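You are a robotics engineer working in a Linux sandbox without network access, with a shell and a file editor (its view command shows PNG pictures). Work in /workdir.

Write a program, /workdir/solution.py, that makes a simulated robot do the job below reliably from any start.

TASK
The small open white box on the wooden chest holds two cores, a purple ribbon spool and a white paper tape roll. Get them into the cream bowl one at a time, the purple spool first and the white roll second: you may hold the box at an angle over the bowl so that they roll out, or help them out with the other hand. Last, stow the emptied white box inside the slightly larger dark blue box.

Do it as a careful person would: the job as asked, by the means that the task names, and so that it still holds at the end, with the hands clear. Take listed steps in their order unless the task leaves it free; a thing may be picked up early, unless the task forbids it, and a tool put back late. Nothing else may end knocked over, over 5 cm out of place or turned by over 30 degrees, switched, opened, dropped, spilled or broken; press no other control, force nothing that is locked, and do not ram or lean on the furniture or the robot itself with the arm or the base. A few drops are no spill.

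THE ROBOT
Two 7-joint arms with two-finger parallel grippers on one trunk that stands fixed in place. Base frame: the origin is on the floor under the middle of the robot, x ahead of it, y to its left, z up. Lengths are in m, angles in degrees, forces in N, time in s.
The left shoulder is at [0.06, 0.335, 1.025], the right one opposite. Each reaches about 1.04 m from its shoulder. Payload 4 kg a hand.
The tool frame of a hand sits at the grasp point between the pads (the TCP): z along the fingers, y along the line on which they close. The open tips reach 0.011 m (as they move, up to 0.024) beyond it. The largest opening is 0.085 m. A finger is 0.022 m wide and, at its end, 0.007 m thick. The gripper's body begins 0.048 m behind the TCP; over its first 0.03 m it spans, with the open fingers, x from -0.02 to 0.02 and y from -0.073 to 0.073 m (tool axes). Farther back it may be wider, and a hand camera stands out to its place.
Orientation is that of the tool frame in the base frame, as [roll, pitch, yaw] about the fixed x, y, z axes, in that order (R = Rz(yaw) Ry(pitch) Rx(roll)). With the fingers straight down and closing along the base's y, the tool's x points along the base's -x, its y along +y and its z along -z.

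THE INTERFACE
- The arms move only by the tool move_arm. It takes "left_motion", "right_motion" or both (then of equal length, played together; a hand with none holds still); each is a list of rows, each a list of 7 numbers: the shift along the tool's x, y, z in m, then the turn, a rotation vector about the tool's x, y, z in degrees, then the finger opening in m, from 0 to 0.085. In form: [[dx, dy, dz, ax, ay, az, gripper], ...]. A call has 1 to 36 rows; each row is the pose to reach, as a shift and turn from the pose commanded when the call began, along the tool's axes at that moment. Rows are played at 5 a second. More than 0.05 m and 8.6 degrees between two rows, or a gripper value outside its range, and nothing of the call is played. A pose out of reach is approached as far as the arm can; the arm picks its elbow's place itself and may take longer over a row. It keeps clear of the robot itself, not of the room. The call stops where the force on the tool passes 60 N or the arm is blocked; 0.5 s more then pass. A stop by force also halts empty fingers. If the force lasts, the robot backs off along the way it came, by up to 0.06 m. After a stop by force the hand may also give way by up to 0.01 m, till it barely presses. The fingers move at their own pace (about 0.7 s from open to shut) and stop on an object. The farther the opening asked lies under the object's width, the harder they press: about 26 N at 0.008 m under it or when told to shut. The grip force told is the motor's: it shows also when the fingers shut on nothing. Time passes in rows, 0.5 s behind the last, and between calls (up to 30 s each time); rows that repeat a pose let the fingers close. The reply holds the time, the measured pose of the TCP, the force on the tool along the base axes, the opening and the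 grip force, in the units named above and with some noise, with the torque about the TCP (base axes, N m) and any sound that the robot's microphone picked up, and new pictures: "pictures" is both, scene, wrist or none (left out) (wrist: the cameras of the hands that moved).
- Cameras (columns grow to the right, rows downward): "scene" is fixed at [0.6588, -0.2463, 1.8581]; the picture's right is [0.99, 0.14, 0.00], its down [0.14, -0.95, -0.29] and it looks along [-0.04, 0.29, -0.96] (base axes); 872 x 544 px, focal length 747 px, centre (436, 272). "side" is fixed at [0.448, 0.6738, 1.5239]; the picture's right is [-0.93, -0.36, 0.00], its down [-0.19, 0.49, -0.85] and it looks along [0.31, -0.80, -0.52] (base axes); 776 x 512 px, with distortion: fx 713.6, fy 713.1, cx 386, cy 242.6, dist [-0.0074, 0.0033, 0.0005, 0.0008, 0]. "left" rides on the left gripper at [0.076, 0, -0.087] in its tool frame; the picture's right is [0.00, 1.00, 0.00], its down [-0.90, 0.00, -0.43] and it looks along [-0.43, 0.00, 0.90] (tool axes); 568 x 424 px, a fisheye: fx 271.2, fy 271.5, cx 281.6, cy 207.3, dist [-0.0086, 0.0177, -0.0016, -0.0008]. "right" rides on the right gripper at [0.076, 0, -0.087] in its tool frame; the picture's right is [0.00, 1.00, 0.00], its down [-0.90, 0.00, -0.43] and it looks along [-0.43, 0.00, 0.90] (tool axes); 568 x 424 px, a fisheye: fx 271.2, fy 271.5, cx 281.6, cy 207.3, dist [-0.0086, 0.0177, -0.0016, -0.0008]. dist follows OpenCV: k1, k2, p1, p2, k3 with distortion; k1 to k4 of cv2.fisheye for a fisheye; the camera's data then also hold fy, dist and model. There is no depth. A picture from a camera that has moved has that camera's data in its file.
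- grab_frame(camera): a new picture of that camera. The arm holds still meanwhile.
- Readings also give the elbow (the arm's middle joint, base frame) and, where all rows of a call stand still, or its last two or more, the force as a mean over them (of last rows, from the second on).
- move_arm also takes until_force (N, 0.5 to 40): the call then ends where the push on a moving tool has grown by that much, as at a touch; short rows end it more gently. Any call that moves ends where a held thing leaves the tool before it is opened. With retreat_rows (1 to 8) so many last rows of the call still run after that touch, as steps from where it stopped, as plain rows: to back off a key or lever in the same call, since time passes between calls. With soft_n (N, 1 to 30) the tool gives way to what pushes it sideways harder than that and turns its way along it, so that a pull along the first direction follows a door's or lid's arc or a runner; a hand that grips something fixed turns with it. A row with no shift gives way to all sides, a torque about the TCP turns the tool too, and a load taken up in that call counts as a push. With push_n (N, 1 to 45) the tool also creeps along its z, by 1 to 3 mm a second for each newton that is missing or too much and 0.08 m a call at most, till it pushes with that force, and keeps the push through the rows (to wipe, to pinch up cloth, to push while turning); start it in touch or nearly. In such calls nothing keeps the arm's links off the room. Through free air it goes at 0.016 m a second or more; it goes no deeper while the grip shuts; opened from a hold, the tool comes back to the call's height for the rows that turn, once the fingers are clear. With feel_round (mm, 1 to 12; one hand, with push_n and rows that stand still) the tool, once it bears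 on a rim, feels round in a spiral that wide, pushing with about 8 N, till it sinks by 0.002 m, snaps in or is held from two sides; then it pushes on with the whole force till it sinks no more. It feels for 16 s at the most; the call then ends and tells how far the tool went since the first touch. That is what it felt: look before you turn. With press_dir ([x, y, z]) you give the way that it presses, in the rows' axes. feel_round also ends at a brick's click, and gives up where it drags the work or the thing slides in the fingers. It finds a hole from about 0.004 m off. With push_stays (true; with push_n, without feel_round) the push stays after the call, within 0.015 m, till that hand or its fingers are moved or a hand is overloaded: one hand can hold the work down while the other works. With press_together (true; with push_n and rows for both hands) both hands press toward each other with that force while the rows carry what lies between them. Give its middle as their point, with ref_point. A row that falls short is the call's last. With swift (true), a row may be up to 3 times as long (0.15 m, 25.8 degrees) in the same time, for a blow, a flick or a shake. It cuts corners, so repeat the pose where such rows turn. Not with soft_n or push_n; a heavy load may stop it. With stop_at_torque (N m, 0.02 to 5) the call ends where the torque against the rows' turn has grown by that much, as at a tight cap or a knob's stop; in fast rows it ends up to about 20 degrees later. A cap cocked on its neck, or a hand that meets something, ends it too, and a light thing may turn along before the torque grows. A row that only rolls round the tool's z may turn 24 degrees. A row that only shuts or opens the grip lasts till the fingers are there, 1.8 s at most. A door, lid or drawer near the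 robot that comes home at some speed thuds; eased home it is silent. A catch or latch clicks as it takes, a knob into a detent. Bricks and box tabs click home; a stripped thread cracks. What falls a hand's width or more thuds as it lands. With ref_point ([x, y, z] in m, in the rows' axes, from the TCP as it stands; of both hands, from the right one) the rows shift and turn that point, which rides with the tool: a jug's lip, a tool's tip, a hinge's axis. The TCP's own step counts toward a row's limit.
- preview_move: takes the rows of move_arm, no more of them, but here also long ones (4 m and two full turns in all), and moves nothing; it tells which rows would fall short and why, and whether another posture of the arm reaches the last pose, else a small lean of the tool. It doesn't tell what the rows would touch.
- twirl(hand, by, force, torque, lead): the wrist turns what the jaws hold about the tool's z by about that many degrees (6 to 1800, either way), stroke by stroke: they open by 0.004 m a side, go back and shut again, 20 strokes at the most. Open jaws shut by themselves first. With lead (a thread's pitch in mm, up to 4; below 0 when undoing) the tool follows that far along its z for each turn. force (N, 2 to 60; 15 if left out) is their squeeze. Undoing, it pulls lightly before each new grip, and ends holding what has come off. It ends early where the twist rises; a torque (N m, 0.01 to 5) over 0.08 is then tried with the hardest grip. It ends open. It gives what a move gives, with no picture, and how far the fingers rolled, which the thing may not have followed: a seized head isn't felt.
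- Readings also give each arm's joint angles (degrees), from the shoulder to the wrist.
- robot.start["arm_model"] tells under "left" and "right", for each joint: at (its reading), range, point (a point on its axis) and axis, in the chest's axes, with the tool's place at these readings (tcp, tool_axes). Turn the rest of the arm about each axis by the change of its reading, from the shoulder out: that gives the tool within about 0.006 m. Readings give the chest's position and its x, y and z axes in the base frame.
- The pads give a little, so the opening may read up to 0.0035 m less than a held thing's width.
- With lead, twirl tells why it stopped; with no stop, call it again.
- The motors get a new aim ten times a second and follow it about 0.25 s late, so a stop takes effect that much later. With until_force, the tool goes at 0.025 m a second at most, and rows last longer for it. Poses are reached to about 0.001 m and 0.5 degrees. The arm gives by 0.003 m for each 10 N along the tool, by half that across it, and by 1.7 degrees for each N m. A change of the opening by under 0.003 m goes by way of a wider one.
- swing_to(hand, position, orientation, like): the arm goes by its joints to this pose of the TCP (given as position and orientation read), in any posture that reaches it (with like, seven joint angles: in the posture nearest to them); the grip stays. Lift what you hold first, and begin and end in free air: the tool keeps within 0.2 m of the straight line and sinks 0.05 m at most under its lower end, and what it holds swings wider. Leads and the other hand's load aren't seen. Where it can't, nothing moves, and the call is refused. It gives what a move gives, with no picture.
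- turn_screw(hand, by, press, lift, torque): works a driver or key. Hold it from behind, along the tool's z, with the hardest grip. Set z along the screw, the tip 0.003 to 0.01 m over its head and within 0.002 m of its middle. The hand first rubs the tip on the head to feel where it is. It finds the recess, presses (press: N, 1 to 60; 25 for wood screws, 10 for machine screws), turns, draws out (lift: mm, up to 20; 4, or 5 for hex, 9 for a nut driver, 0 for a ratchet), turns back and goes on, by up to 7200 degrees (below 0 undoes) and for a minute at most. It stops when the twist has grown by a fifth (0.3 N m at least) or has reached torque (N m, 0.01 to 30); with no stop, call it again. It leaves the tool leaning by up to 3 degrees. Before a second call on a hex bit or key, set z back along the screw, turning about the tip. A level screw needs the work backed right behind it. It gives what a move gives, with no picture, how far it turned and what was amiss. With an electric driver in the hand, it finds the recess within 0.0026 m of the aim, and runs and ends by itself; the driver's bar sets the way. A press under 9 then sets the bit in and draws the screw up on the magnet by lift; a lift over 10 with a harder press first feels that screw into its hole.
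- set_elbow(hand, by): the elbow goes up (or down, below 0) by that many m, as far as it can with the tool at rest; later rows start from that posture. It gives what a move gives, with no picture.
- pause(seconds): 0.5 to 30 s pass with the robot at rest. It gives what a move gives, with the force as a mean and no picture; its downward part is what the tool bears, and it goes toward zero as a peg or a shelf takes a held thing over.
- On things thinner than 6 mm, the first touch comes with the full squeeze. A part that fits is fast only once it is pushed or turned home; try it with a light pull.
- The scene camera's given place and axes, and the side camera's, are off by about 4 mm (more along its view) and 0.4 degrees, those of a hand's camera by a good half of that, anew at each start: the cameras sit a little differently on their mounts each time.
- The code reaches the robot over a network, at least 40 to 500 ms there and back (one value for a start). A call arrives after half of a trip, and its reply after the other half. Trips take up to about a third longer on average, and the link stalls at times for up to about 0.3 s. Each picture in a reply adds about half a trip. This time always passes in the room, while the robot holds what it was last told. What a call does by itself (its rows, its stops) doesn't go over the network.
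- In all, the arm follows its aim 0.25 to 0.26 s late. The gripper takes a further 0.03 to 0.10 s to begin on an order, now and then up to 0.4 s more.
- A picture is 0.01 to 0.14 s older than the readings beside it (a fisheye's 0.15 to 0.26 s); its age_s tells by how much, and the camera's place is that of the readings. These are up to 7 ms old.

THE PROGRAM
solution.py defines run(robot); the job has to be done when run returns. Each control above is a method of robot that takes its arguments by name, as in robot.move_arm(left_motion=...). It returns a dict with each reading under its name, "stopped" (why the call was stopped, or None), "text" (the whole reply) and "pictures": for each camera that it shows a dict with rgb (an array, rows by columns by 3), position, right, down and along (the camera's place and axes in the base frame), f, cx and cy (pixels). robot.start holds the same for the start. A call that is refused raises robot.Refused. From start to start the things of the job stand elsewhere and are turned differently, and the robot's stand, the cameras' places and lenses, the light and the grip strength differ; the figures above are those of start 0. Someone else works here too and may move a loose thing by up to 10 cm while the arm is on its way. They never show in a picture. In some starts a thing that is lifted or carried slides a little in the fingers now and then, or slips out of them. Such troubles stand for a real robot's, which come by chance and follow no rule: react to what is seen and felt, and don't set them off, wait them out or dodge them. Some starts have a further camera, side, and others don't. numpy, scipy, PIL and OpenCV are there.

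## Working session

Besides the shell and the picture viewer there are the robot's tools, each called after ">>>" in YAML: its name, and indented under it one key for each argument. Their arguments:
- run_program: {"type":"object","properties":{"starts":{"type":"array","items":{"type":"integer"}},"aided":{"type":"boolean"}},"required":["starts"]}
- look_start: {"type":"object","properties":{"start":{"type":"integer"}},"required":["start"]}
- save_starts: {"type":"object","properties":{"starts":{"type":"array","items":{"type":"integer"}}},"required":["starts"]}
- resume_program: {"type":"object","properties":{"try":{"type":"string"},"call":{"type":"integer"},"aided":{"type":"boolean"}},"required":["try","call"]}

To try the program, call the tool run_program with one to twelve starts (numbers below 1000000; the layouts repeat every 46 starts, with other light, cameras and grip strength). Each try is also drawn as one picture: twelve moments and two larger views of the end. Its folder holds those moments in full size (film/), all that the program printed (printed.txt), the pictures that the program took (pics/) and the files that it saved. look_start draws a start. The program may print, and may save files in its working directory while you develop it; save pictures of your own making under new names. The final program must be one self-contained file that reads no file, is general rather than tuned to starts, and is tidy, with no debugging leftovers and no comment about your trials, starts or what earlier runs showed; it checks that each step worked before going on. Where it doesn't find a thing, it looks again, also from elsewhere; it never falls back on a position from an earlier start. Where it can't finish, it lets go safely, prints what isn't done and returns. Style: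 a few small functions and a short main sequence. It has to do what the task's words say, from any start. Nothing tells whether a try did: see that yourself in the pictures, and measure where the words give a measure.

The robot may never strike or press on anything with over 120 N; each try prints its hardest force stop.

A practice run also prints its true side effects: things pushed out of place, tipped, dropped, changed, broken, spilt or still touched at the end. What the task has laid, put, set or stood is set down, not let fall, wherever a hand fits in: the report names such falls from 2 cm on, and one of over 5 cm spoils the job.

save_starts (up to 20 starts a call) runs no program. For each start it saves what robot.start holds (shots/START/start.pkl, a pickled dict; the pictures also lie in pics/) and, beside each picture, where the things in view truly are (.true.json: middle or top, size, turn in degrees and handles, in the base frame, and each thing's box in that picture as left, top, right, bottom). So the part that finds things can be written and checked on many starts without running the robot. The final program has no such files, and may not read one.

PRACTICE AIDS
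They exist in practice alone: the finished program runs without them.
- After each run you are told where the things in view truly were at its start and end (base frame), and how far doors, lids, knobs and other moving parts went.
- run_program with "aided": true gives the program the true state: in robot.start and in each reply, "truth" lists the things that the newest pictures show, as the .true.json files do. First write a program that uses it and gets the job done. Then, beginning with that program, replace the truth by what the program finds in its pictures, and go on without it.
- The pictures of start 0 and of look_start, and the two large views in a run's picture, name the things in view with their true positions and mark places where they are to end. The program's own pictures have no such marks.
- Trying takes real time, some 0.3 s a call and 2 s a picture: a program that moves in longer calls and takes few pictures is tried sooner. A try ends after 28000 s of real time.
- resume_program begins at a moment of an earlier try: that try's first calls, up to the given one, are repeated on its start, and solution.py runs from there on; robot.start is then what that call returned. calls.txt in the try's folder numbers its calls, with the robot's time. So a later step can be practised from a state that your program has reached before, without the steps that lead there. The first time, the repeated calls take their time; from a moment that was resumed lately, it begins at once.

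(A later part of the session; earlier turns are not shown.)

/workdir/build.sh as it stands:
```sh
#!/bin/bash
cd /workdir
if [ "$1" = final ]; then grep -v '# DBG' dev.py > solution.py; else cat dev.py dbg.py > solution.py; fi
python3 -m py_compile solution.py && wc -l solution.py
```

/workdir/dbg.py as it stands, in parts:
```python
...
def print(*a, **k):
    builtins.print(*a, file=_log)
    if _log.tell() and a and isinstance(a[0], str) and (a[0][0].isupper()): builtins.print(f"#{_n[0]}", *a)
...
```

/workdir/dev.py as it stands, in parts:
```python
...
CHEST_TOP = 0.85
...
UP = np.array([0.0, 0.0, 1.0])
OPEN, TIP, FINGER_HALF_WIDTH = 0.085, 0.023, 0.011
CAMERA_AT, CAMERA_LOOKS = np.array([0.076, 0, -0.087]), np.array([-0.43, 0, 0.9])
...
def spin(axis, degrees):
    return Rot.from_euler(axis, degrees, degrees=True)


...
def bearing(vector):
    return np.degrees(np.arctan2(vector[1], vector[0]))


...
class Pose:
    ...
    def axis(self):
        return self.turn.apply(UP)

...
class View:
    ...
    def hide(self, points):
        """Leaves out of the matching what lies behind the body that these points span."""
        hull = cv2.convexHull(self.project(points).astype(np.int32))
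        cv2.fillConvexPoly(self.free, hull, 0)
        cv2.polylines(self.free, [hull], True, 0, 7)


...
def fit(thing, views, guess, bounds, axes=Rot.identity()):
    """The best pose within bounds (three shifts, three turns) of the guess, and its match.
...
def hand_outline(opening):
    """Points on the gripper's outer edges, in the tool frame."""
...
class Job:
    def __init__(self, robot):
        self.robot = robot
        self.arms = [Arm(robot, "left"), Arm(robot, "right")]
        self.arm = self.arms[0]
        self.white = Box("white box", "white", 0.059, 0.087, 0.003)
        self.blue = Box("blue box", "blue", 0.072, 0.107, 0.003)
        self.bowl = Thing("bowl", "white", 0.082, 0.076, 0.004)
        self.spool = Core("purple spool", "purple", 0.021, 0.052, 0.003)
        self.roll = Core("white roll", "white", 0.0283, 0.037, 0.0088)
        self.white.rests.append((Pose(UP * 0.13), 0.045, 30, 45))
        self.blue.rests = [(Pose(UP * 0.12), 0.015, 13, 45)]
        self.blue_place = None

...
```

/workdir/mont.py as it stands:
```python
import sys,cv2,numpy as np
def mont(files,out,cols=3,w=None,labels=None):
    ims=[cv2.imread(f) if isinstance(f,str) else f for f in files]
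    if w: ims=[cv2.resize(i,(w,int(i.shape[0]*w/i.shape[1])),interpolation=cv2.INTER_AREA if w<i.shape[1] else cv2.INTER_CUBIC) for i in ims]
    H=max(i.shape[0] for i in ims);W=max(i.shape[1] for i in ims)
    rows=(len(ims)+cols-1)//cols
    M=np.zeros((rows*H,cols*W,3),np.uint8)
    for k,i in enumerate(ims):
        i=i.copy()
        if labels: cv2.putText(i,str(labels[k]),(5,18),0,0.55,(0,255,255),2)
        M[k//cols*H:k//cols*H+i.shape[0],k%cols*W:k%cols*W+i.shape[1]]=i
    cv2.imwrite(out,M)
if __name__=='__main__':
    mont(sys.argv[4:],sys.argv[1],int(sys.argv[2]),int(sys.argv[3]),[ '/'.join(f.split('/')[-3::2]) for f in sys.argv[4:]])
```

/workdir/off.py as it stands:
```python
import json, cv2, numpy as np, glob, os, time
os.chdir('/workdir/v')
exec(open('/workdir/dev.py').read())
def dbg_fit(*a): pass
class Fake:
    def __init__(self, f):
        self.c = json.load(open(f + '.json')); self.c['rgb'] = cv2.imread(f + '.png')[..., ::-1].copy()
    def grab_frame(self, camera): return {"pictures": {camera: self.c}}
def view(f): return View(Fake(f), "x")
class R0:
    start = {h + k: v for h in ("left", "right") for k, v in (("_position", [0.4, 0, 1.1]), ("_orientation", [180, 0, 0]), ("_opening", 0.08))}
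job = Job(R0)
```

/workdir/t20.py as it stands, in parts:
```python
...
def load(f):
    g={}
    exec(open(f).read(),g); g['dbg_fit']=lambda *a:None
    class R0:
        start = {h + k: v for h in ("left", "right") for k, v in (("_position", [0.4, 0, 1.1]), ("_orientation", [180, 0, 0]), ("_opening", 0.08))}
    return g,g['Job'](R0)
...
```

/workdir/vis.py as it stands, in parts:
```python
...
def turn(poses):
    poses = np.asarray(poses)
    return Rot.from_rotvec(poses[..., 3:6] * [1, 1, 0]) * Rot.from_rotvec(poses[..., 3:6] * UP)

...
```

>>> run_program:
  starts: [36,37,38,39,40,41,42,43,44,45]

```text
start 36: the program ran to its end; ended at 195 s after 79 calls; force stops 0; side effects: none; picture: runs/028_start36/film.png
truly, at the start (base frame, m): purple ribbon spool middle [0.667, 0.077, 0.88], turned 180.0 degrees; scrap bowl middle [0.64, -0.14, 0.888], turned 180.0 degrees; white tape roll middle [0.618, 0.028, 0.872], turned 180.0 degrees; small white gift box middle [0.64, 0.05, 0.894], turned 180.0 degrees; small blue gift box middle [0.87, -0.018, 0.907], turned 84.0 degrees; heat press power key middle [0.618, 0.25, 0.88], slid to -0.0 (shut 0.0, open 0.002)
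truly, at the end (base frame, m): purple ribbon spool middle [0.653, -0.154, 0.88], turned 136.0 degrees; scrap bowl middle [0.631, -0.138, 0.888], turned -180.0 degrees; white tape roll middle [0.608, -0.129, 0.872], turned -179.0 degrees; small white gift box middle [0.875, -0.018, 0.904], turned 177.0 degrees; small blue gift box middle [0.879, -0.015, 0.904], turned 85.0 degrees; heat press power key middle [0.618, 0.25, 0.88], slid to -0.0 (shut 0.0, open 0.002); red wrapping cloth middle [0.705, -0.402, 0.863], its own corners [[0.544, -0.235, 0.862], [0.54, -0.54, 0.866], [0.846, -0.557, 0.864], [0.852, -0.252, 0.863]], 100% lying open; felted pressing board middle [0.703, -0.4, 0.856], turned -90.0 degrees
truly, parts that move: heat press power key slides from 0 (shut) to 2 (open) mm: -0 at the start, -0 to -0 on the way, -0 at the end; top paper chest drawer slides from 0 (shut) to 453 (open) mm: 0 at the start, 0 to 0 on the way, 0 at the end; heat press lid turns from 0 (shut) to 55 (open) degrees: 54.9 at the start, 54.9 to 54.9 on the way, 54.9 at the end; second paper chest drawer slides from 0 (shut) to 453 (open) mm: 0 at the start, 0 to 0 on the way, 0 at the end
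Done.

start 37: the program ran to its end; ended at 181 s after 80 calls; force stops 0; side effects: none; picture: runs/028_start37/film.png
truly, at the start (base frame, m): purple ribbon spool middle [0.667, 0.127, 0.88], turned 180.0 degrees; scrap bowl middle [0.64, -0.09, 0.888], turned 180.0 degrees; white tape roll middle [0.618, 0.078, 0.872], turned 180.0 degrees; small white gift box middle [0.64, 0.1, 0.894], turned 180.0 degrees; small blue gift box middle [0.861, -0.02, 0.91], turned -2.0 degrees; heat press power key middle [0.618, 0.3, 0.88], slid to -0.0 (shut 0.0, open 0.002)
truly, at the end (base frame, m): purple ribbon spool middle [0.658, -0.105, 0.88], turned 113.0 degrees; scrap bowl middle [0.636, -0.089, 0.888], turned -180.0 degrees; white tape roll middle [0.612, -0.084, 0.872], turned -166.0 degrees; small white gift box middle [0.857, -0.013, 0.903], turned 177.0 degrees; small blue gift box middle [0.863, -0.02, 0.903], turned -4.0 degrees; heat press power key middle [0.618, 0.3, 0.88], slid to -0.0 (shut 0.0, open 0.002); red wrapping cloth middle [0.705, -0.352, 0.863], its own corners [[0.544, -0.185, 0.862], [0.54, -0.49, 0.866], [0.846, -0.507, 0.864], [0.852, -0.202, 0.863]], 100% lying open; felted pressing board middle [0.703, -0.35, 0.856], turned -90.0 degrees
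truly, parts that move: heat press power key slides from 0 (shut) to 2 (open) mm: -0 at the start, -0 to -0 on the way, -0 at the end; top paper chest drawer slides from 0 (shut) to 453 (open) mm: 0 at the start, 0 to 0 on the way, 0 at the end; heat press lid turns from 0 (shut) to 55 (open) degrees: 54.9 at the start, 54.9 to 54.9 on the way, 54.9 at the end; second paper chest drawer slides from 0 (shut) to 453 (open) mm: 0 at the start, 0 to 0 on the way, 0 at the end; iron heat dial turns from 0 (shut) to 270 (open) degrees: 0 at the start, 0 to 0 on the way, 0 at the end
Done.

start 38: the program ran to its end; ended at 189 s after 80 calls; force stops 0; side effects: none; picture: runs/028_start38/film.png
truly, at the start (base frame, m): purple ribbon spool middle [0.667, 0.127, 0.88], turned 180.0 degrees; scrap bowl middle [0.64, -0.09, 0.888], turned 180.0 degrees; white tape roll middle [0.618, 0.078, 0.872], turned 180.0 degrees; small white gift box middle [0.64, 0.1, 0.894], turned 180.0 degrees; small blue gift box middle [0.917, -0.007, 0.909], turned -54.0 degrees; red wrapping cloth middle [0.705, -0.352, 0.863], its own corners [[0.544, -0.185, 0.862], [0.54, -0.49, 0.866], [0.846, -0.507, 0.864], [0.852, -0.202, 0.863]], 100% lying open; felted pressing board middle [0.703, -0.35, 0.856], turned -90.0 degrees
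truly, at the end (base frame, m): purple ribbon spool middle [0.65, -0.101, 0.88], turned -133.0 degrees; scrap bowl middle [0.632, -0.085, 0.888], turned 178.0 degrees; white tape roll middle [0.61, -0.071, 0.872], turned 148.0 degrees; small white gift box middle [0.93, -0.01, 0.91], turned -148.0 degrees; small blue gift box middle [0.927, -0.008, 0.906], turned -59.0 degrees; heat press power key middle [0.618, 0.3, 0.88], slid to -0.0 (shut 0.0, open 0.002); red wrapping cloth middle [0.705, -0.352, 0.863], its own corners [[0.544, -0.185, 0.862], [0.54, -0.49, 0.866], [0.846, -0.507, 0.864], [0.852, -0.202, 0.863]], 100% lying open; felted pressing board middle [0.703, -0.35, 0.856], turned -90.0 degrees
truly, parts that move: heat press power key slides from 0 (shut) to 2 (open) mm: -0 at the start, -0 to -0 on the way, -0 at the end; top paper chest drawer slides from 0 (shut) to 453 (open) mm: 0 at the start, 0 to 0 on the way, 0 at the end; heat press lid turns from 0 (shut) to 55 (open) degrees: 54.9 at the start, 54.9 to 54.9 on the way, 54.9 at the end; second paper chest drawer slides from 0 (shut) to 453 (open) mm: 0 at the start, 0 to 0 on the way, 0 at the end; iron heat dial turns from 0 (shut) to 270 (open) degrees: 0 at the start, 0 to 0 on the way, 0 at the end
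Done.

start 39: the program ran to its end; ended at 195 s after 79 calls; force stops 0; side effects: none; picture: runs/028_start39/film.png
truly, at the start (base frame, m): purple ribbon spool middle [0.667, 0.177, 0.88], turned 180.0 degrees; scrap bowl middle [0.64, -0.04, 0.888], turned -180.0 degrees; white tape roll middle [0.618, 0.128, 0.872], turned 180.0 degrees; small white gift box middle [0.64, 0.15, 0.894], turned 180.0 degrees; small blue gift box middle [0.875, 0.1, 0.908], turned -25.0 degrees
truly, at the end (base frame, m): purple ribbon spool middle [0.662, -0.05, 0.88], turned -123.0 degrees; scrap bowl middle [0.637, -0.038, 0.888], turned 180.0 degrees; white tape roll middle [0.617, -0.023, 0.872], turned 161.0 degrees; small white gift box middle [0.874, 0.106, 0.913], turned 155.0 degrees; small blue gift box middle [0.875, 0.097, 0.911], turned -26.0 degrees; heat press power key middle [0.617, 0.35, 0.88], slid to -0.0 (shut 0.0, open 0.002); red wrapping cloth middle [0.705, -0.302, 0.863], its own corners [[0.544, -0.135, 0.862], [0.54, -0.439, 0.866], [0.847, -0.456, 0.864], [0.852, -0.152, 0.863]], 100% lying open; felted pressing board middle [0.703, -0.3, 0.856], turned -90.0 degrees
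truly, parts that move: heat press power key slides from 0 (shut) to 2 (open) mm: -0 at the start, -0 to -0 on the way, -0 at the end; top paper chest drawer slides from 0 (shut) to 453 (open) mm: 0 at the start, 0 to 0 on the way, 0 at the end; heat press lid turns from 0 (shut) to 55 (open) degrees: 54.9 at the start, 54.9 to 54.9 on the way, 54.9 at the end; second paper chest drawer slides from 0 (shut) to 453 (open) mm: 0 at the start, 0 to 0 on the way, 0 at the end
Done.

start 40: the program ran to its end; ended at 208 s after 86 calls; force stops 0; side effects: none; picture: runs/028_start40/film.png
truly, at the start (base frame, m): purple ribbon spool middle [0.667, 0.127, 0.88], turned 180.0 degrees; scrap bowl middle [0.64, -0.09, 0.888], turned 180.0 degrees; white tape roll middle [0.618, 0.078, 0.872], turned 180.0 degrees; small white gift box middle [0.64, 0.1, 0.894], turned 180.0 degrees; small blue gift box middle [0.905, 0.041, 0.927], turned 111.0 degrees; heat press power key middle [0.618, 0.3, 0.88], slid to -0.0 (shut 0.0, open 0.002)
truly, at the end (base frame, m): purple ribbon spool middle [0.656, -0.108, 0.88], turned -135.0 degrees; scrap bowl middle [0.635, -0.089, 0.888], turned 179.0 degrees; white tape roll middle [0.61, -0.087, 0.872], turned -168.0 degrees; small white gift box middle [0.906, 0.044, 0.916], turned -151.0 degrees; small blue gift box middle [0.912, 0.044, 0.923], turned 114.0 degrees; heat press power key middle [0.618, 0.3, 0.88], slid to -0.0 (shut 0.0, open 0.002); red wrapping cloth middle [0.705, -0.352, 0.863], its own corners [[0.544, -0.185, 0.862], [0.54, -0.49, 0.866], [0.846, -0.507, 0.864], [0.852, -0.202, 0.863]], 100% lying open; felted pressing board middle [0.703, -0.35, 0.856], turned -90.0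 degrees
truly, parts that move: heat press power key slides from 0 (shut) to 2 (open) mm: -0 at the start, -0 to -0 on the way, -0 at the end; top paper chest drawer slides from 0 (shut) to 453 (open) mm: 0 at the start, 0 to 0 on the way, 0 at the end; heat press lid turns from 0 (shut) to 55 (open) degrees: 54.9 at the start, 54.9 to 54.9 on the way, 54.9 at the end; second paper chest drawer slides from 0 (shut) to 453 (open) mm: 0 at the start, 0 to 0 on the way, 0 at the end
Done.

start 41: the program ran to its end; ended at 187 s after 80 calls; force stops 0; side effects: none; picture: runs/028_start41/film.png
truly, at the start (base frame, m): purple ribbon spool middle [0.667, 0.127, 0.88], turned 180.0 degrees; scrap bowl middle [0.63, -0.073, 0.888], turned -6.0 degrees; white tape roll middle [0.618, 0.078, 0.872], turned 180.0 degrees; small white gift box middle [0.64, 0.1, 0.894], turned 180.0 degrees; small blue gift box middle [0.887, -0.04, 0.913], turned 44.0 degrees; heat press power key middle [0.618, 0.3, 0.88], slid to -0.0 (shut 0.0, open 0.002)
truly, at the end (base frame, m): purple ribbon spool middle [0.651, -0.086, 0.88], turned 134.0 degrees; scrap bowl middle [0.628, -0.072, 0.888], turned -6.0 degrees; white tape roll middle [0.611, -0.054, 0.872], turned 122.0 degrees; small white gift box middle [0.895, -0.044, 0.909], turned -131.0 degrees; small blue gift box middle [0.897, -0.045, 0.907], turned 47.0 degrees; heat press power key middle [0.618, 0.3, 0.88], slid to -0.0 (shut 0.0, open 0.002); red wrapping cloth middle [0.705, -0.352, 0.863], its own corners [[0.544, -0.185, 0.862], [0.54, -0.49, 0.866], [0.846, -0.507, 0.864], [0.852, -0.202, 0.863]], 100% lying open; felted pressing board middle [0.703, -0.35, 0.856], turned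 -90.0 degrees
truly, parts that move: heat press power key slides from 0 (shut) to 2 (open) mm: -0 at the start, -0 to -0 on the way, -0 at the end; top paper chest drawer slides from 0 (shut) to 453 (open) mm: 0 at the start, 0 to 0 on the way, 0 at the end; heat press lid turns from 0 (shut) to 55 (open) degrees: 54.9 at the start, 54.9 to 54.9 on the way, 54.9 at the end; second paper chest drawer slides from 0 (shut) to 453 (open) mm: 0 at the start, 0 to 0 on the way, 0 at the end; iron heat dial turns from 0 (shut) to 270 (open) degrees: 0 at the start, 0 to 0 on the way, 0 at the end
Done.

start 42: the program ran to its end; ended at 199 s after 80 calls; force stops 0; side effects: none; picture: runs/028_start42/film.png
truly, at the start (base frame, m): purple ribbon spool middle [0.667, 0.077, 0.88], turned 180.0 degrees; scrap bowl middle [0.599, -0.119, 0.888], turned -99.0 degrees; white tape roll middle [0.618, 0.028, 0.872], turned 180.0 degrees; small white gift box middle [0.64, 0.05, 0.894], turned 180.0 degrees; small blue gift box middle [0.799, -0.085, 0.903], turned -93.0 degrees; heat press power key middle [0.618, 0.25, 0.88], slid to -0.0 (shut 0.0, open 0.002)
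truly, at the end (base frame, m): purple ribbon spool middle [0.617, -0.132, 0.88], turned -138.0 degrees; scrap bowl middle [0.594, -0.116, 0.888], turned -99.0 degrees; white tape roll middle [0.576, -0.098, 0.872], turned 160.0 degrees; small white gift box middle [0.799, -0.079, 0.898], turned 178.0 degrees; small blue gift box middle [0.799, -0.088, 0.903], turned -92.0 degrees; heat press power key middle [0.618, 0.25, 0.88], slid to -0.0 (shut 0.0, open 0.002); red wrapping cloth middle [0.705, -0.402, 0.863], its own corners [[0.544, -0.235, 0.862], [0.54, -0.54, 0.866], [0.846, -0.557, 0.864], [0.852, -0.252, 0.863]], 100% lying open; felted pressing board middle [0.703, -0.4, 0.856], turned -90.0 degrees
truly, parts that move: heat press power key slides from 0 (shut) to 2 (open) mm: -0 at the start, -0 to -0 on the way, -0 at the end; top paper chest drawer slides from 0 (shut) to 453 (open) mm: 0 at the start, 0 to 0 on the way, 0 at the end; heat press lid turns from 0 (shut) to 55 (open) degrees: 54.9 at the start, 54.9 to 54.9 on the way, 54.9 at the end; second paper chest drawer slides from 0 (shut) to 453 (open) mm: 0 at the start, 0 to 0 on the way, 0 at the end; iron heat dial turns from 0 (shut) to 270 (open) degrees: 0 at the start, 0 to 0 on the way, 0 at the end
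Done.

start 43: the program ran to its end; ended at 178 s after 80 calls; force stops 0; side effects: none; picture: runs/028_start43/film.png
truly, at the start (base frame, m): purple ribbon spool middle [0.667, 0.127, 0.88], turned 180.0 degrees; scrap bowl middle [0.64, -0.09, 0.888], turned 180.0 degrees; white tape roll middle [0.618, 0.078, 0.872], turned 180.0 degrees; small white gift box middle [0.64, 0.1, 0.894], turned 180.0 degrees; small blue gift box middle [0.844, -0.069, 0.908], turned 8.0 degrees; red wrapping cloth middle [0.705, -0.352, 0.863], its own corners [[0.544, -0.185, 0.862], [0.54, -0.49, 0.866], [0.846, -0.507, 0.864], [0.852, -0.202, 0.863]], 100% lying open; felted pressing board middle [0.703, -0.35, 0.856], turned -90.0 degrees; heat press power key middle [0.618, 0.3, 0.88], slid to -0.0 (shut 0.0, open 0.002)
truly, at the end (base frame, m): purple ribbon spool middle [0.659, -0.107, 0.88], turned 115.0 degrees; scrap bowl middle [0.637, -0.09, 0.888], turned -180.0 degrees; white tape roll middle [0.613, -0.086, 0.872], turned -167.0 degrees; small white gift box middle [0.835, -0.061, 0.906], turned -171.0 degrees; small blue gift box middle [0.843, -0.068, 0.913], turned 7.0 degrees; heat press power key middle [0.618, 0.3, 0.88], slid to -0.0 (shut 0.0, open 0.002); red wrapping cloth middle [0.705, -0.352, 0.863], its own corners [[0.544, -0.185, 0.862], [0.54, -0.49, 0.866], [0.846, -0.507, 0.864], [0.852, -0.202, 0.863]], 100% lying open; felted pressing board middle [0.703, -0.35, 0.856], turned -90.0 degrees
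truly, parts that move: heat press power key slides from 0 (shut) to 2 (open) mm: -0 at the start, -0 to -0 on the way, -0 at the end; top paper chest drawer slides from 0 (shut) to 453 (open) mm: 0 at the start, 0 to 0 on the way, 0 at the end; heat press lid turns from 0 (shut) to 55 (open) degrees: 54.9 at the start, 54.9 to 54.9 on the way, 54.9 at the end; second paper chest drawer slides from 0 (shut) to 453 (open) mm: 0 at the start, 0 to 0 on the way, 0 at the end; iron heat dial turns from 0 (shut) to 270 (open) degrees: 0 at the start, 0 to 0 on the way, 0 at the end
Done.

start 44: the program ran to its end; ended at 170 s after 80 calls; force stops 0; side effects: none; picture: runs/028_start44/film.png
truly, at the start (base frame, m): purple ribbon spool middle [0.667, 0.127, 0.88], turned 180.0 degrees; scrap bowl middle [0.64, -0.09, 0.888], turned 180.0 degrees; white tape roll middle [0.618, 0.078, 0.872], turned 180.0 degrees; small white gift box middle [0.64, 0.1, 0.894], turned 180.0 degrees; small blue gift box middle [0.912, -0.07, 0.911], turned 86.0 degrees; heat press power key middle [0.618, 0.3, 0.88], slid to -0.0 (shut 0.0, open 0.002)
truly, at the end (base frame, m): purple ribbon spool middle [0.655, -0.102, 0.88], turned 136.0 degrees; scrap bowl middle [0.635, -0.086, 0.888], turned 180.0 degrees; white tape roll middle [0.615, -0.072, 0.872], turned 159.0 degrees; small white gift box middle [0.904, -0.076, 0.91], turned 177.0 degrees; small blue gift box middle [0.911, -0.067, 0.911], turned 87.0 degrees; heat press power key middle [0.618, 0.3, 0.88], slid to -0.0 (shut 0.0, open 0.002); red wrapping cloth middle [0.705, -0.352, 0.863], its own corners [[0.544, -0.185, 0.862], [0.54, -0.49, 0.866], [0.846, -0.507, 0.864], [0.852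, -0.202, 0.863]], 100% lying open; felted pressing board middle [0.703, -0.35, 0.856], turned -90.0 degrees
truly, parts that move: heat press power key slides from 0 (shut) to 2 (open) mm: -0 at the start, -0 to -0 on the way, -0 at the end; top paper chest drawer slides from 0 (shut) to 453 (open) mm: 0 at the start, 0 to 0 on the way, 0 at the end; heat press lid turns from 0 (shut) to 55 (open) degrees: 54.9 at the start, 54.9 to 54.9 on the way, 54.9 at the end; second paper chest drawer slides from 0 (shut) to 453 (open) mm: 0 at the start, 0 to 0 on the way, 0 at the end; iron heat dial turns from 0 (shut) to 270 (open) degrees: 0 at the start, 0 to 0 on the way, 0 at the end
Done.

start 45: the program ran to its end; ended at 187 s after 80 calls; force stops 0; side effects: none; picture: runs/028_start45/film.png
truly, at the start (base frame, m): purple ribbon spool middle [0.667, 0.127, 0.88], turned 180.0 degrees; scrap bowl middle [0.64, -0.09, 0.888], turned 180.0 degrees; white tape roll middle [0.618, 0.078, 0.872], turned 180.0 degrees; small white gift box middle [0.64, 0.1, 0.894], turned 180.0 degrees; small blue gift box middle [0.867, -0.042, 0.908], turned -174.0 degrees; heat press power key middle [0.618, 0.3, 0.88], slid to -0.0 (shut 0.0, open 0.002)
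truly, at the end (base frame, m): purple ribbon spool middle [0.656, -0.107, 0.88], turned 104.0 degrees; scrap bowl middle [0.635, -0.089, 0.888], turned 180.0 degrees; white tape roll middle [0.61, -0.085, 0.872], turned -164.0 degrees; small white gift box middle [0.866, -0.033, 0.903], turned -175.0 degrees; small blue gift box middle [0.873, -0.038, 0.903], turned -174.0 degrees; heat press power key middle [0.618, 0.3, 0.88], slid to -0.0 (shut 0.0, open 0.002); red wrapping cloth middle [0.705, -0.352, 0.863], its own corners [[0.544, -0.185, 0.862], [0.54, -0.49, 0.866], [0.846, -0.507, 0.864], [0.852, -0.202, 0.863]], 100% lying open; felted pressing board middle [0.703, -0.35, 0.856], turned -90.0 degrees
truly, parts that move: heat press power key slides from 0 (shut) to 2 (open) mm: -0 at the start, -0 to -0 on the way, -0 at the end; top paper chest drawer slides from 0 (shut) to 453 (open) mm: 0 at the start, 0 to 0 on the way, 0 at the end; heat press lid turns from 0 (shut) to 55 (open) degrees: 54.9 at the start, 54.9 to 54.9 on the way, 54.9 at the end; second paper chest drawer slides from 0 (shut) to 453 (open) mm: 0 at the start, 0 to 0 on the way, 0 at the end; iron heat dial turns from 0 (shut) to 270 (open) degrees: 0 at the start, 0 to 0 on the way, 0 at the end
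Done.
```

```bash
cd /workdir && ls runs/028_start40/film runs/028_start40/pics | tr '\n' ' '; echo; tail -26 runs/028_start40/calls.txt | tr '\n' ';'; echo; tail -20 runs/028_start41/calls.txt | tr '\n' ';'; python3 - <<'E'
import glob,cv2,numpy as np
T=[]
for s in range(36,46):
    im=cv2.imread(f'/workdir/runs/028_start{s}/film.png')
    t=cv2.resize(im[400:600,960:1280],(480,300),interpolation=cv2.INTER_CUBIC)
    cv2.putText(t,str(s),(420,30),0,0.9,(0,255,255),2); T.append(t)
T+= [np.zeros_like(T[0])]*2
cv2.imwrite('/workdir/v/m.png',np.vstack([np.hstack(T[i:i+3]) for i in range(0,12,3)]))
E
```

```text
runs/028_start40/film: 00_0s.png 01_17s.png 02_31s.png 03_52s.png 04_72s.png 05_85s.png 06_107s.png 07_119s.png 08_145s.png 09_164s.png 10_197s.png 11_208s.png  runs/028_start40/pics: 000_left.json 000_left.png 000_right.json 000_right.png 000_scene.json 000_scene.png 000_side.json 000_side.png 005_scene.json 005_scene.png 008_left.json 008_left.png 010_left.json 010_left.png 013_left.json 013_left.png 015_left.json 015_left.png 018_left.json 018_left.png 020_left.json 020_left.png 023_left.json 023_left.png 030_left.json 030_left.png 038_left.json 038_left.png 040_left.json 040_left.png 043_left.json 043_left.png 045_left.json 045_left.png 048_left.json 048_left.png 055_left.json 055_left.png 062_left.json 062_left.png 065_left.json 065_left.png 068_left.json 068_left.png 070_left.json 070_left.png 073_left.json 073_left.png 075_left.json 075_left.png 078_left.json 078_left.png 084_left.json 084_left.png 086_left.json 086_left.png 092_left.json 092_left.png 095_left.json 095_left.png 102_left.json 102_left.png 104_left.json 104_left.png 107_left.json 107_left.png 109_left.json 109_left.png 
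61 152.9 s move_arm;62 155.1 s move_arm;63 157.9 s move_arm;64 158.2 s grab_frame;65 161.9 s move_arm;66 162.2 s grab_frame;67 164.5 s move_arm;68 167.5 s move_arm;69 169.1 s move_arm;70 170.9 s move_arm;71 171.2 s grab_frame;72 175.1 s move_arm;73 175.4 s grab_frame;74 177.7 s move_arm;75 183.3 s move_arm;76 184.7 s move_arm;77 186.7 s move_arm;78 189.8 s move_arm;79 190.1 s grab_frame;80 192.0 s move_arm;81 192.3 s grab_frame;82 197.2 s move_arm;83 197.5 s grab_frame;84 199.3 s move_arm;85 199.6 s grab_frame;86 207.7 s move_arm;
61 147.0 s move_arm;62 148.6 s move_arm;63 150.8 s move_arm;64 154.3 s move_arm;65 154.4 s grab_frame;66 158.1 s move_arm;67 158.3 s grab_frame;68 160.4 s move_arm;69 165.6 s move_arm;70 166.9 s move_arm;71 168.7 s move_arm;72 170.9 s move_arm;73 171.1 s grab_frame;74 172.6 s move_arm;75 172.7 s grab_frame;76 177.4 s move_arm;77 177.5 s grab_frame;78 179.2 s move_arm;79 179.4 s grab_frame;80 187.1 s move_arm;
```

View /workdir/v/m.png

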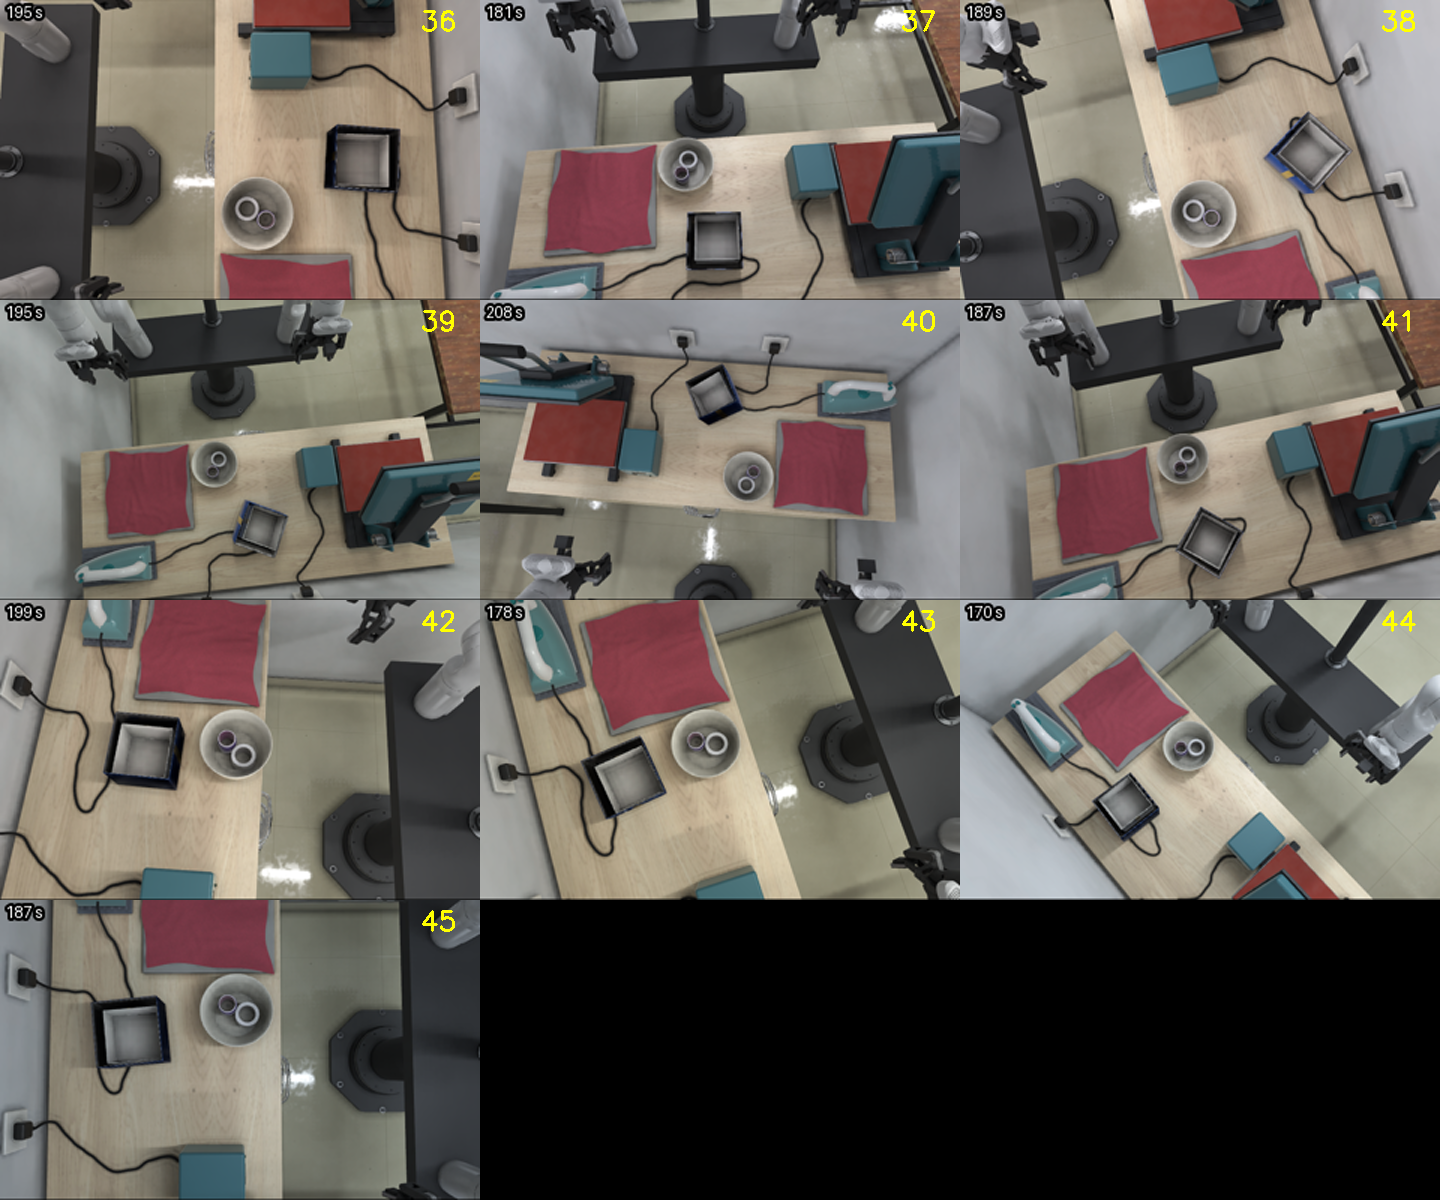

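```bash
cd /workdir && P=runs/028_start40/pics; python3 mont.py v/m.png 3 520 $P/084_left.png $P/086_left.png runs/028_start40/film/09_164s.png $P/092_left.png $P/095_left.png $P/102_left.png
```

```text
(no output)
```

View /workdir/v/m.png

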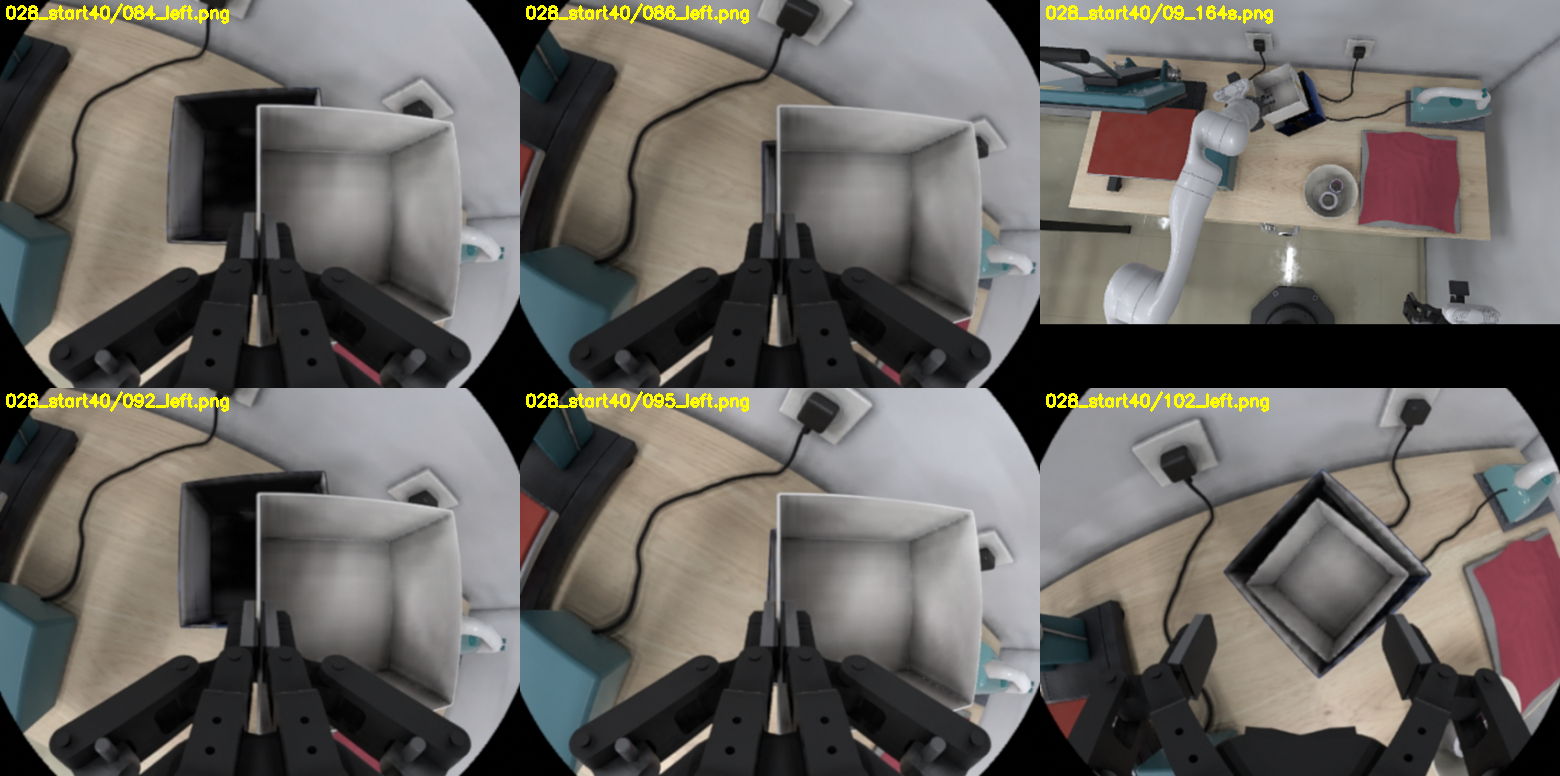

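```bash
cd /workdir && cat > t21.py <<'E'
exec(open('/workdir/off.py').read())
P='/workdir/runs/028_start40/pics/'
def hv(n,opening):
    v=view(P+n+'_left')
    M=np.array([[0,1,0],[-0.9,0,-0.43],[-0.43,0,0.9]])
    R=Rot.from_matrix(v.axes.T@M); pose=Pose(v.eye-R.apply(CAMERA_AT),R)
    outline=hand_outline(opening)
    for side,(back,front) in itertools.product((1,-1),((-0.03,TIP),(-0.06,-0.015))):
        v.hide(pose(outline[(outline[:,1]*side>=0)&(outline[:,2]>back)&(outline[:,2]<=front)]))
    return v,pose
def show(tag,p,val,th=job.blue): print(tag,p(UP*-th.height/2).round(3),'mouth',p.at.round(3),'axis',p.axis.round(2),'tilt %.1f yaw %.1f v %.2f'%(p.tilt,bearing(p.turn.apply([1,0,0])),val))
vs=[hv(n,0.085)[0] for n in ('073','075')]
rest,rise,tilt,yaw=job.blue.rests[0]
for k in range(3):
    p,val=fit(job.blue,vs,rest+[0.905,0.041,CHEST_TOP],(0.13,0.13,rise,tilt,tilt,yaw)); show('find',p,val)
q,val=fit(job.blue,vs,p,(0.02,0.02,0.02,10,10,5)); show('wide',q,val)
for n in ('084','092'):
    v,pose=hv(n,0.003)
    w,val=fit(job.white,[v],Pose(pose.at+[0.03,-0.05,0.005],spin('z',22)),(0.05,0.05,0.03,15,15,20)); show(n+' white',w,val,job.white)
    v.hide(w(job.white.points))
    for b in ((0.01,0.01,0,0,0,5),(0.11,0.11,0,0,0,45),(0.02,0.02,0.02,10,10,5)):
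        q,val=fit(job.blue,[v],p,b); show(n+str(b),q,val)
E
python3 t21.py; grep -h "true\|blue" runs/028_start40/printed.txt | head; P=runs/028_start40/pics; python3 mont.py v/m.png 3 520 $P/073_left.png $P/075_left.png $P/000_side.png
```

```text
find [0.904 0.043 0.928] mouth [0.897 0.059 0.978] axis [-0.14  0.29  0.95] tilt 18.8 yaw 20.8 v 0.57
find [0.905 0.044 0.928] mouth [0.897 0.059 0.978] axis [-0.15  0.29  0.95] tilt 18.9 yaw 20.8 v 0.56
find [0.904 0.043 0.928] mouth [0.897 0.059 0.978] axis [-0.14  0.28  0.95] tilt 18.5 yaw 20.8 v 0.56
wide [0.904 0.042 0.932] mouth [0.897 0.061 0.981] axis [-0.14  0.36  0.92] tilt 22.5 yaw 20.6 v 0.73
084 white [ 8.630e-01 -1.000e-03  1.057e+00] mouth [0.857 0.011 1.098] axis [-0.15  0.28  0.95] tilt 18.5 yaw 21.3 v 0.62
084(0.01, 0.01, 0, 0, 0, 5) [0.904 0.045 0.928] mouth [0.896 0.06  0.978] axis [-0.14  0.29  0.95] tilt 18.5 yaw 20.1 v 0.45
084(0.11, 0.11, 0, 0, 0, 45) [0.904 0.045 0.928] mouth [0.896 0.06  0.978] axis [-0.14  0.29  0.95] tilt 18.5 yaw 20.2 v 0.45
084(0.02, 0.02, 0.02, 10, 10, 5) [0.906 0.044 0.929] mouth [0.899 0.063 0.978] axis [-0.13  0.37  0.92] tilt 23.0 yaw 20.3 v 0.66
092 white [8.640e-01 1.000e-03 1.056e+00] mouth [0.858 0.013 1.097] axis [-0.15  0.28  0.95] tilt 18.3 yaw 22.0 v 0.61
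092(0.01, 0.01, 0, 0, 0, 5) [0.912 0.043 0.928] mouth [0.903 0.057 0.978] axis [-0.17  0.27  0.95] tilt 18.5 yaw 26.8 v 0.45
092(0.11, 0.11, 0, 0, 0, 45) [0.912 0.043 0.928] mouth [0.903 0.057 0.978] axis [-0.17  0.27  0.95] tilt 18.5 yaw 26.8 v 0.45
092(0.02, 0.02, 0.02, 10, 10, 5) [0.91  0.042 0.931] mouth [0.901 0.062 0.98 ] axis [-0.16  0.37  0.92] tilt 23.7 yaw 23.6 v 0.63
```

View /workdir/v/m.png

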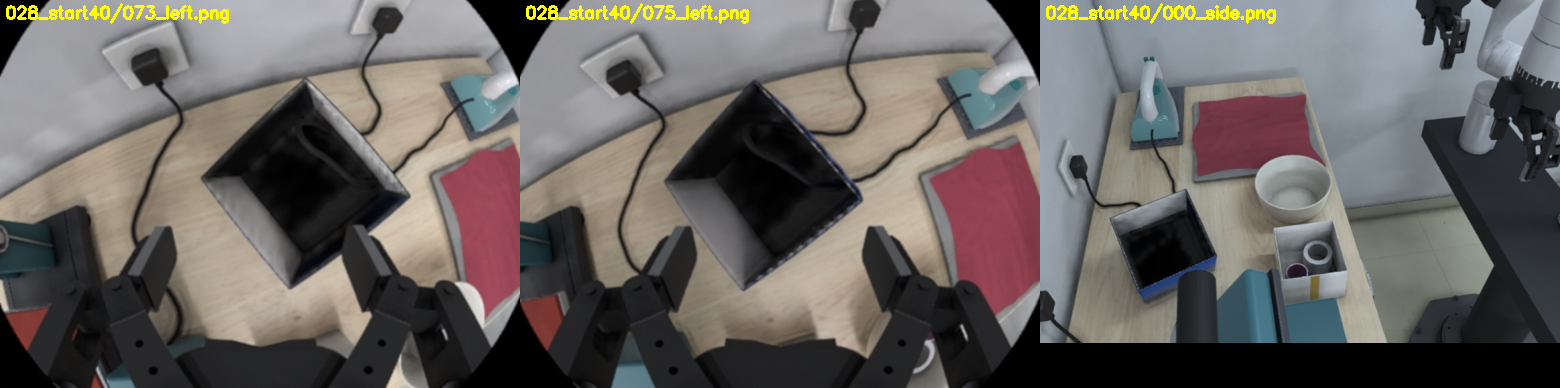

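```bash
cd /workdir && cp solution.py final_028.py && python3 - <<'E'
s=open('dev.py').read()
a="self.blue.rests = [(Pose(UP * 0.12), 0.015, 13, 45)]"
assert s.count(a)==1
s=s.replace(a,"self.blue.rests = [(Pose(UP * 0.12), 0.015, 13, 45), (Pose(UP * 0.13), 0.02, 25, 45)]")
open('dev.py','w').write(s)
E
./build.sh; python3 - <<'E'
import json,glob
T=[]
for s in range(36):
    for f in glob.glob(f'/workdir/shots/{s}/**/*scene*.true.json',recursive=True):
        d=json.load(open(f)); d=d if isinstance(d,list) else d.get('things',d)
        T+=[(t.get('tilt'),s) for t in d if 'blue' in t['name']]
print(sorted(T)[-12:])
E
```

```text
853 solution.py
[(4, 8), (4, 25), (5, 0), (5, 9), (5, 18), (6, 23), (6, 35), (11, 3), (12, 31), (13, 17), (13, 26), (14, 12)]
```

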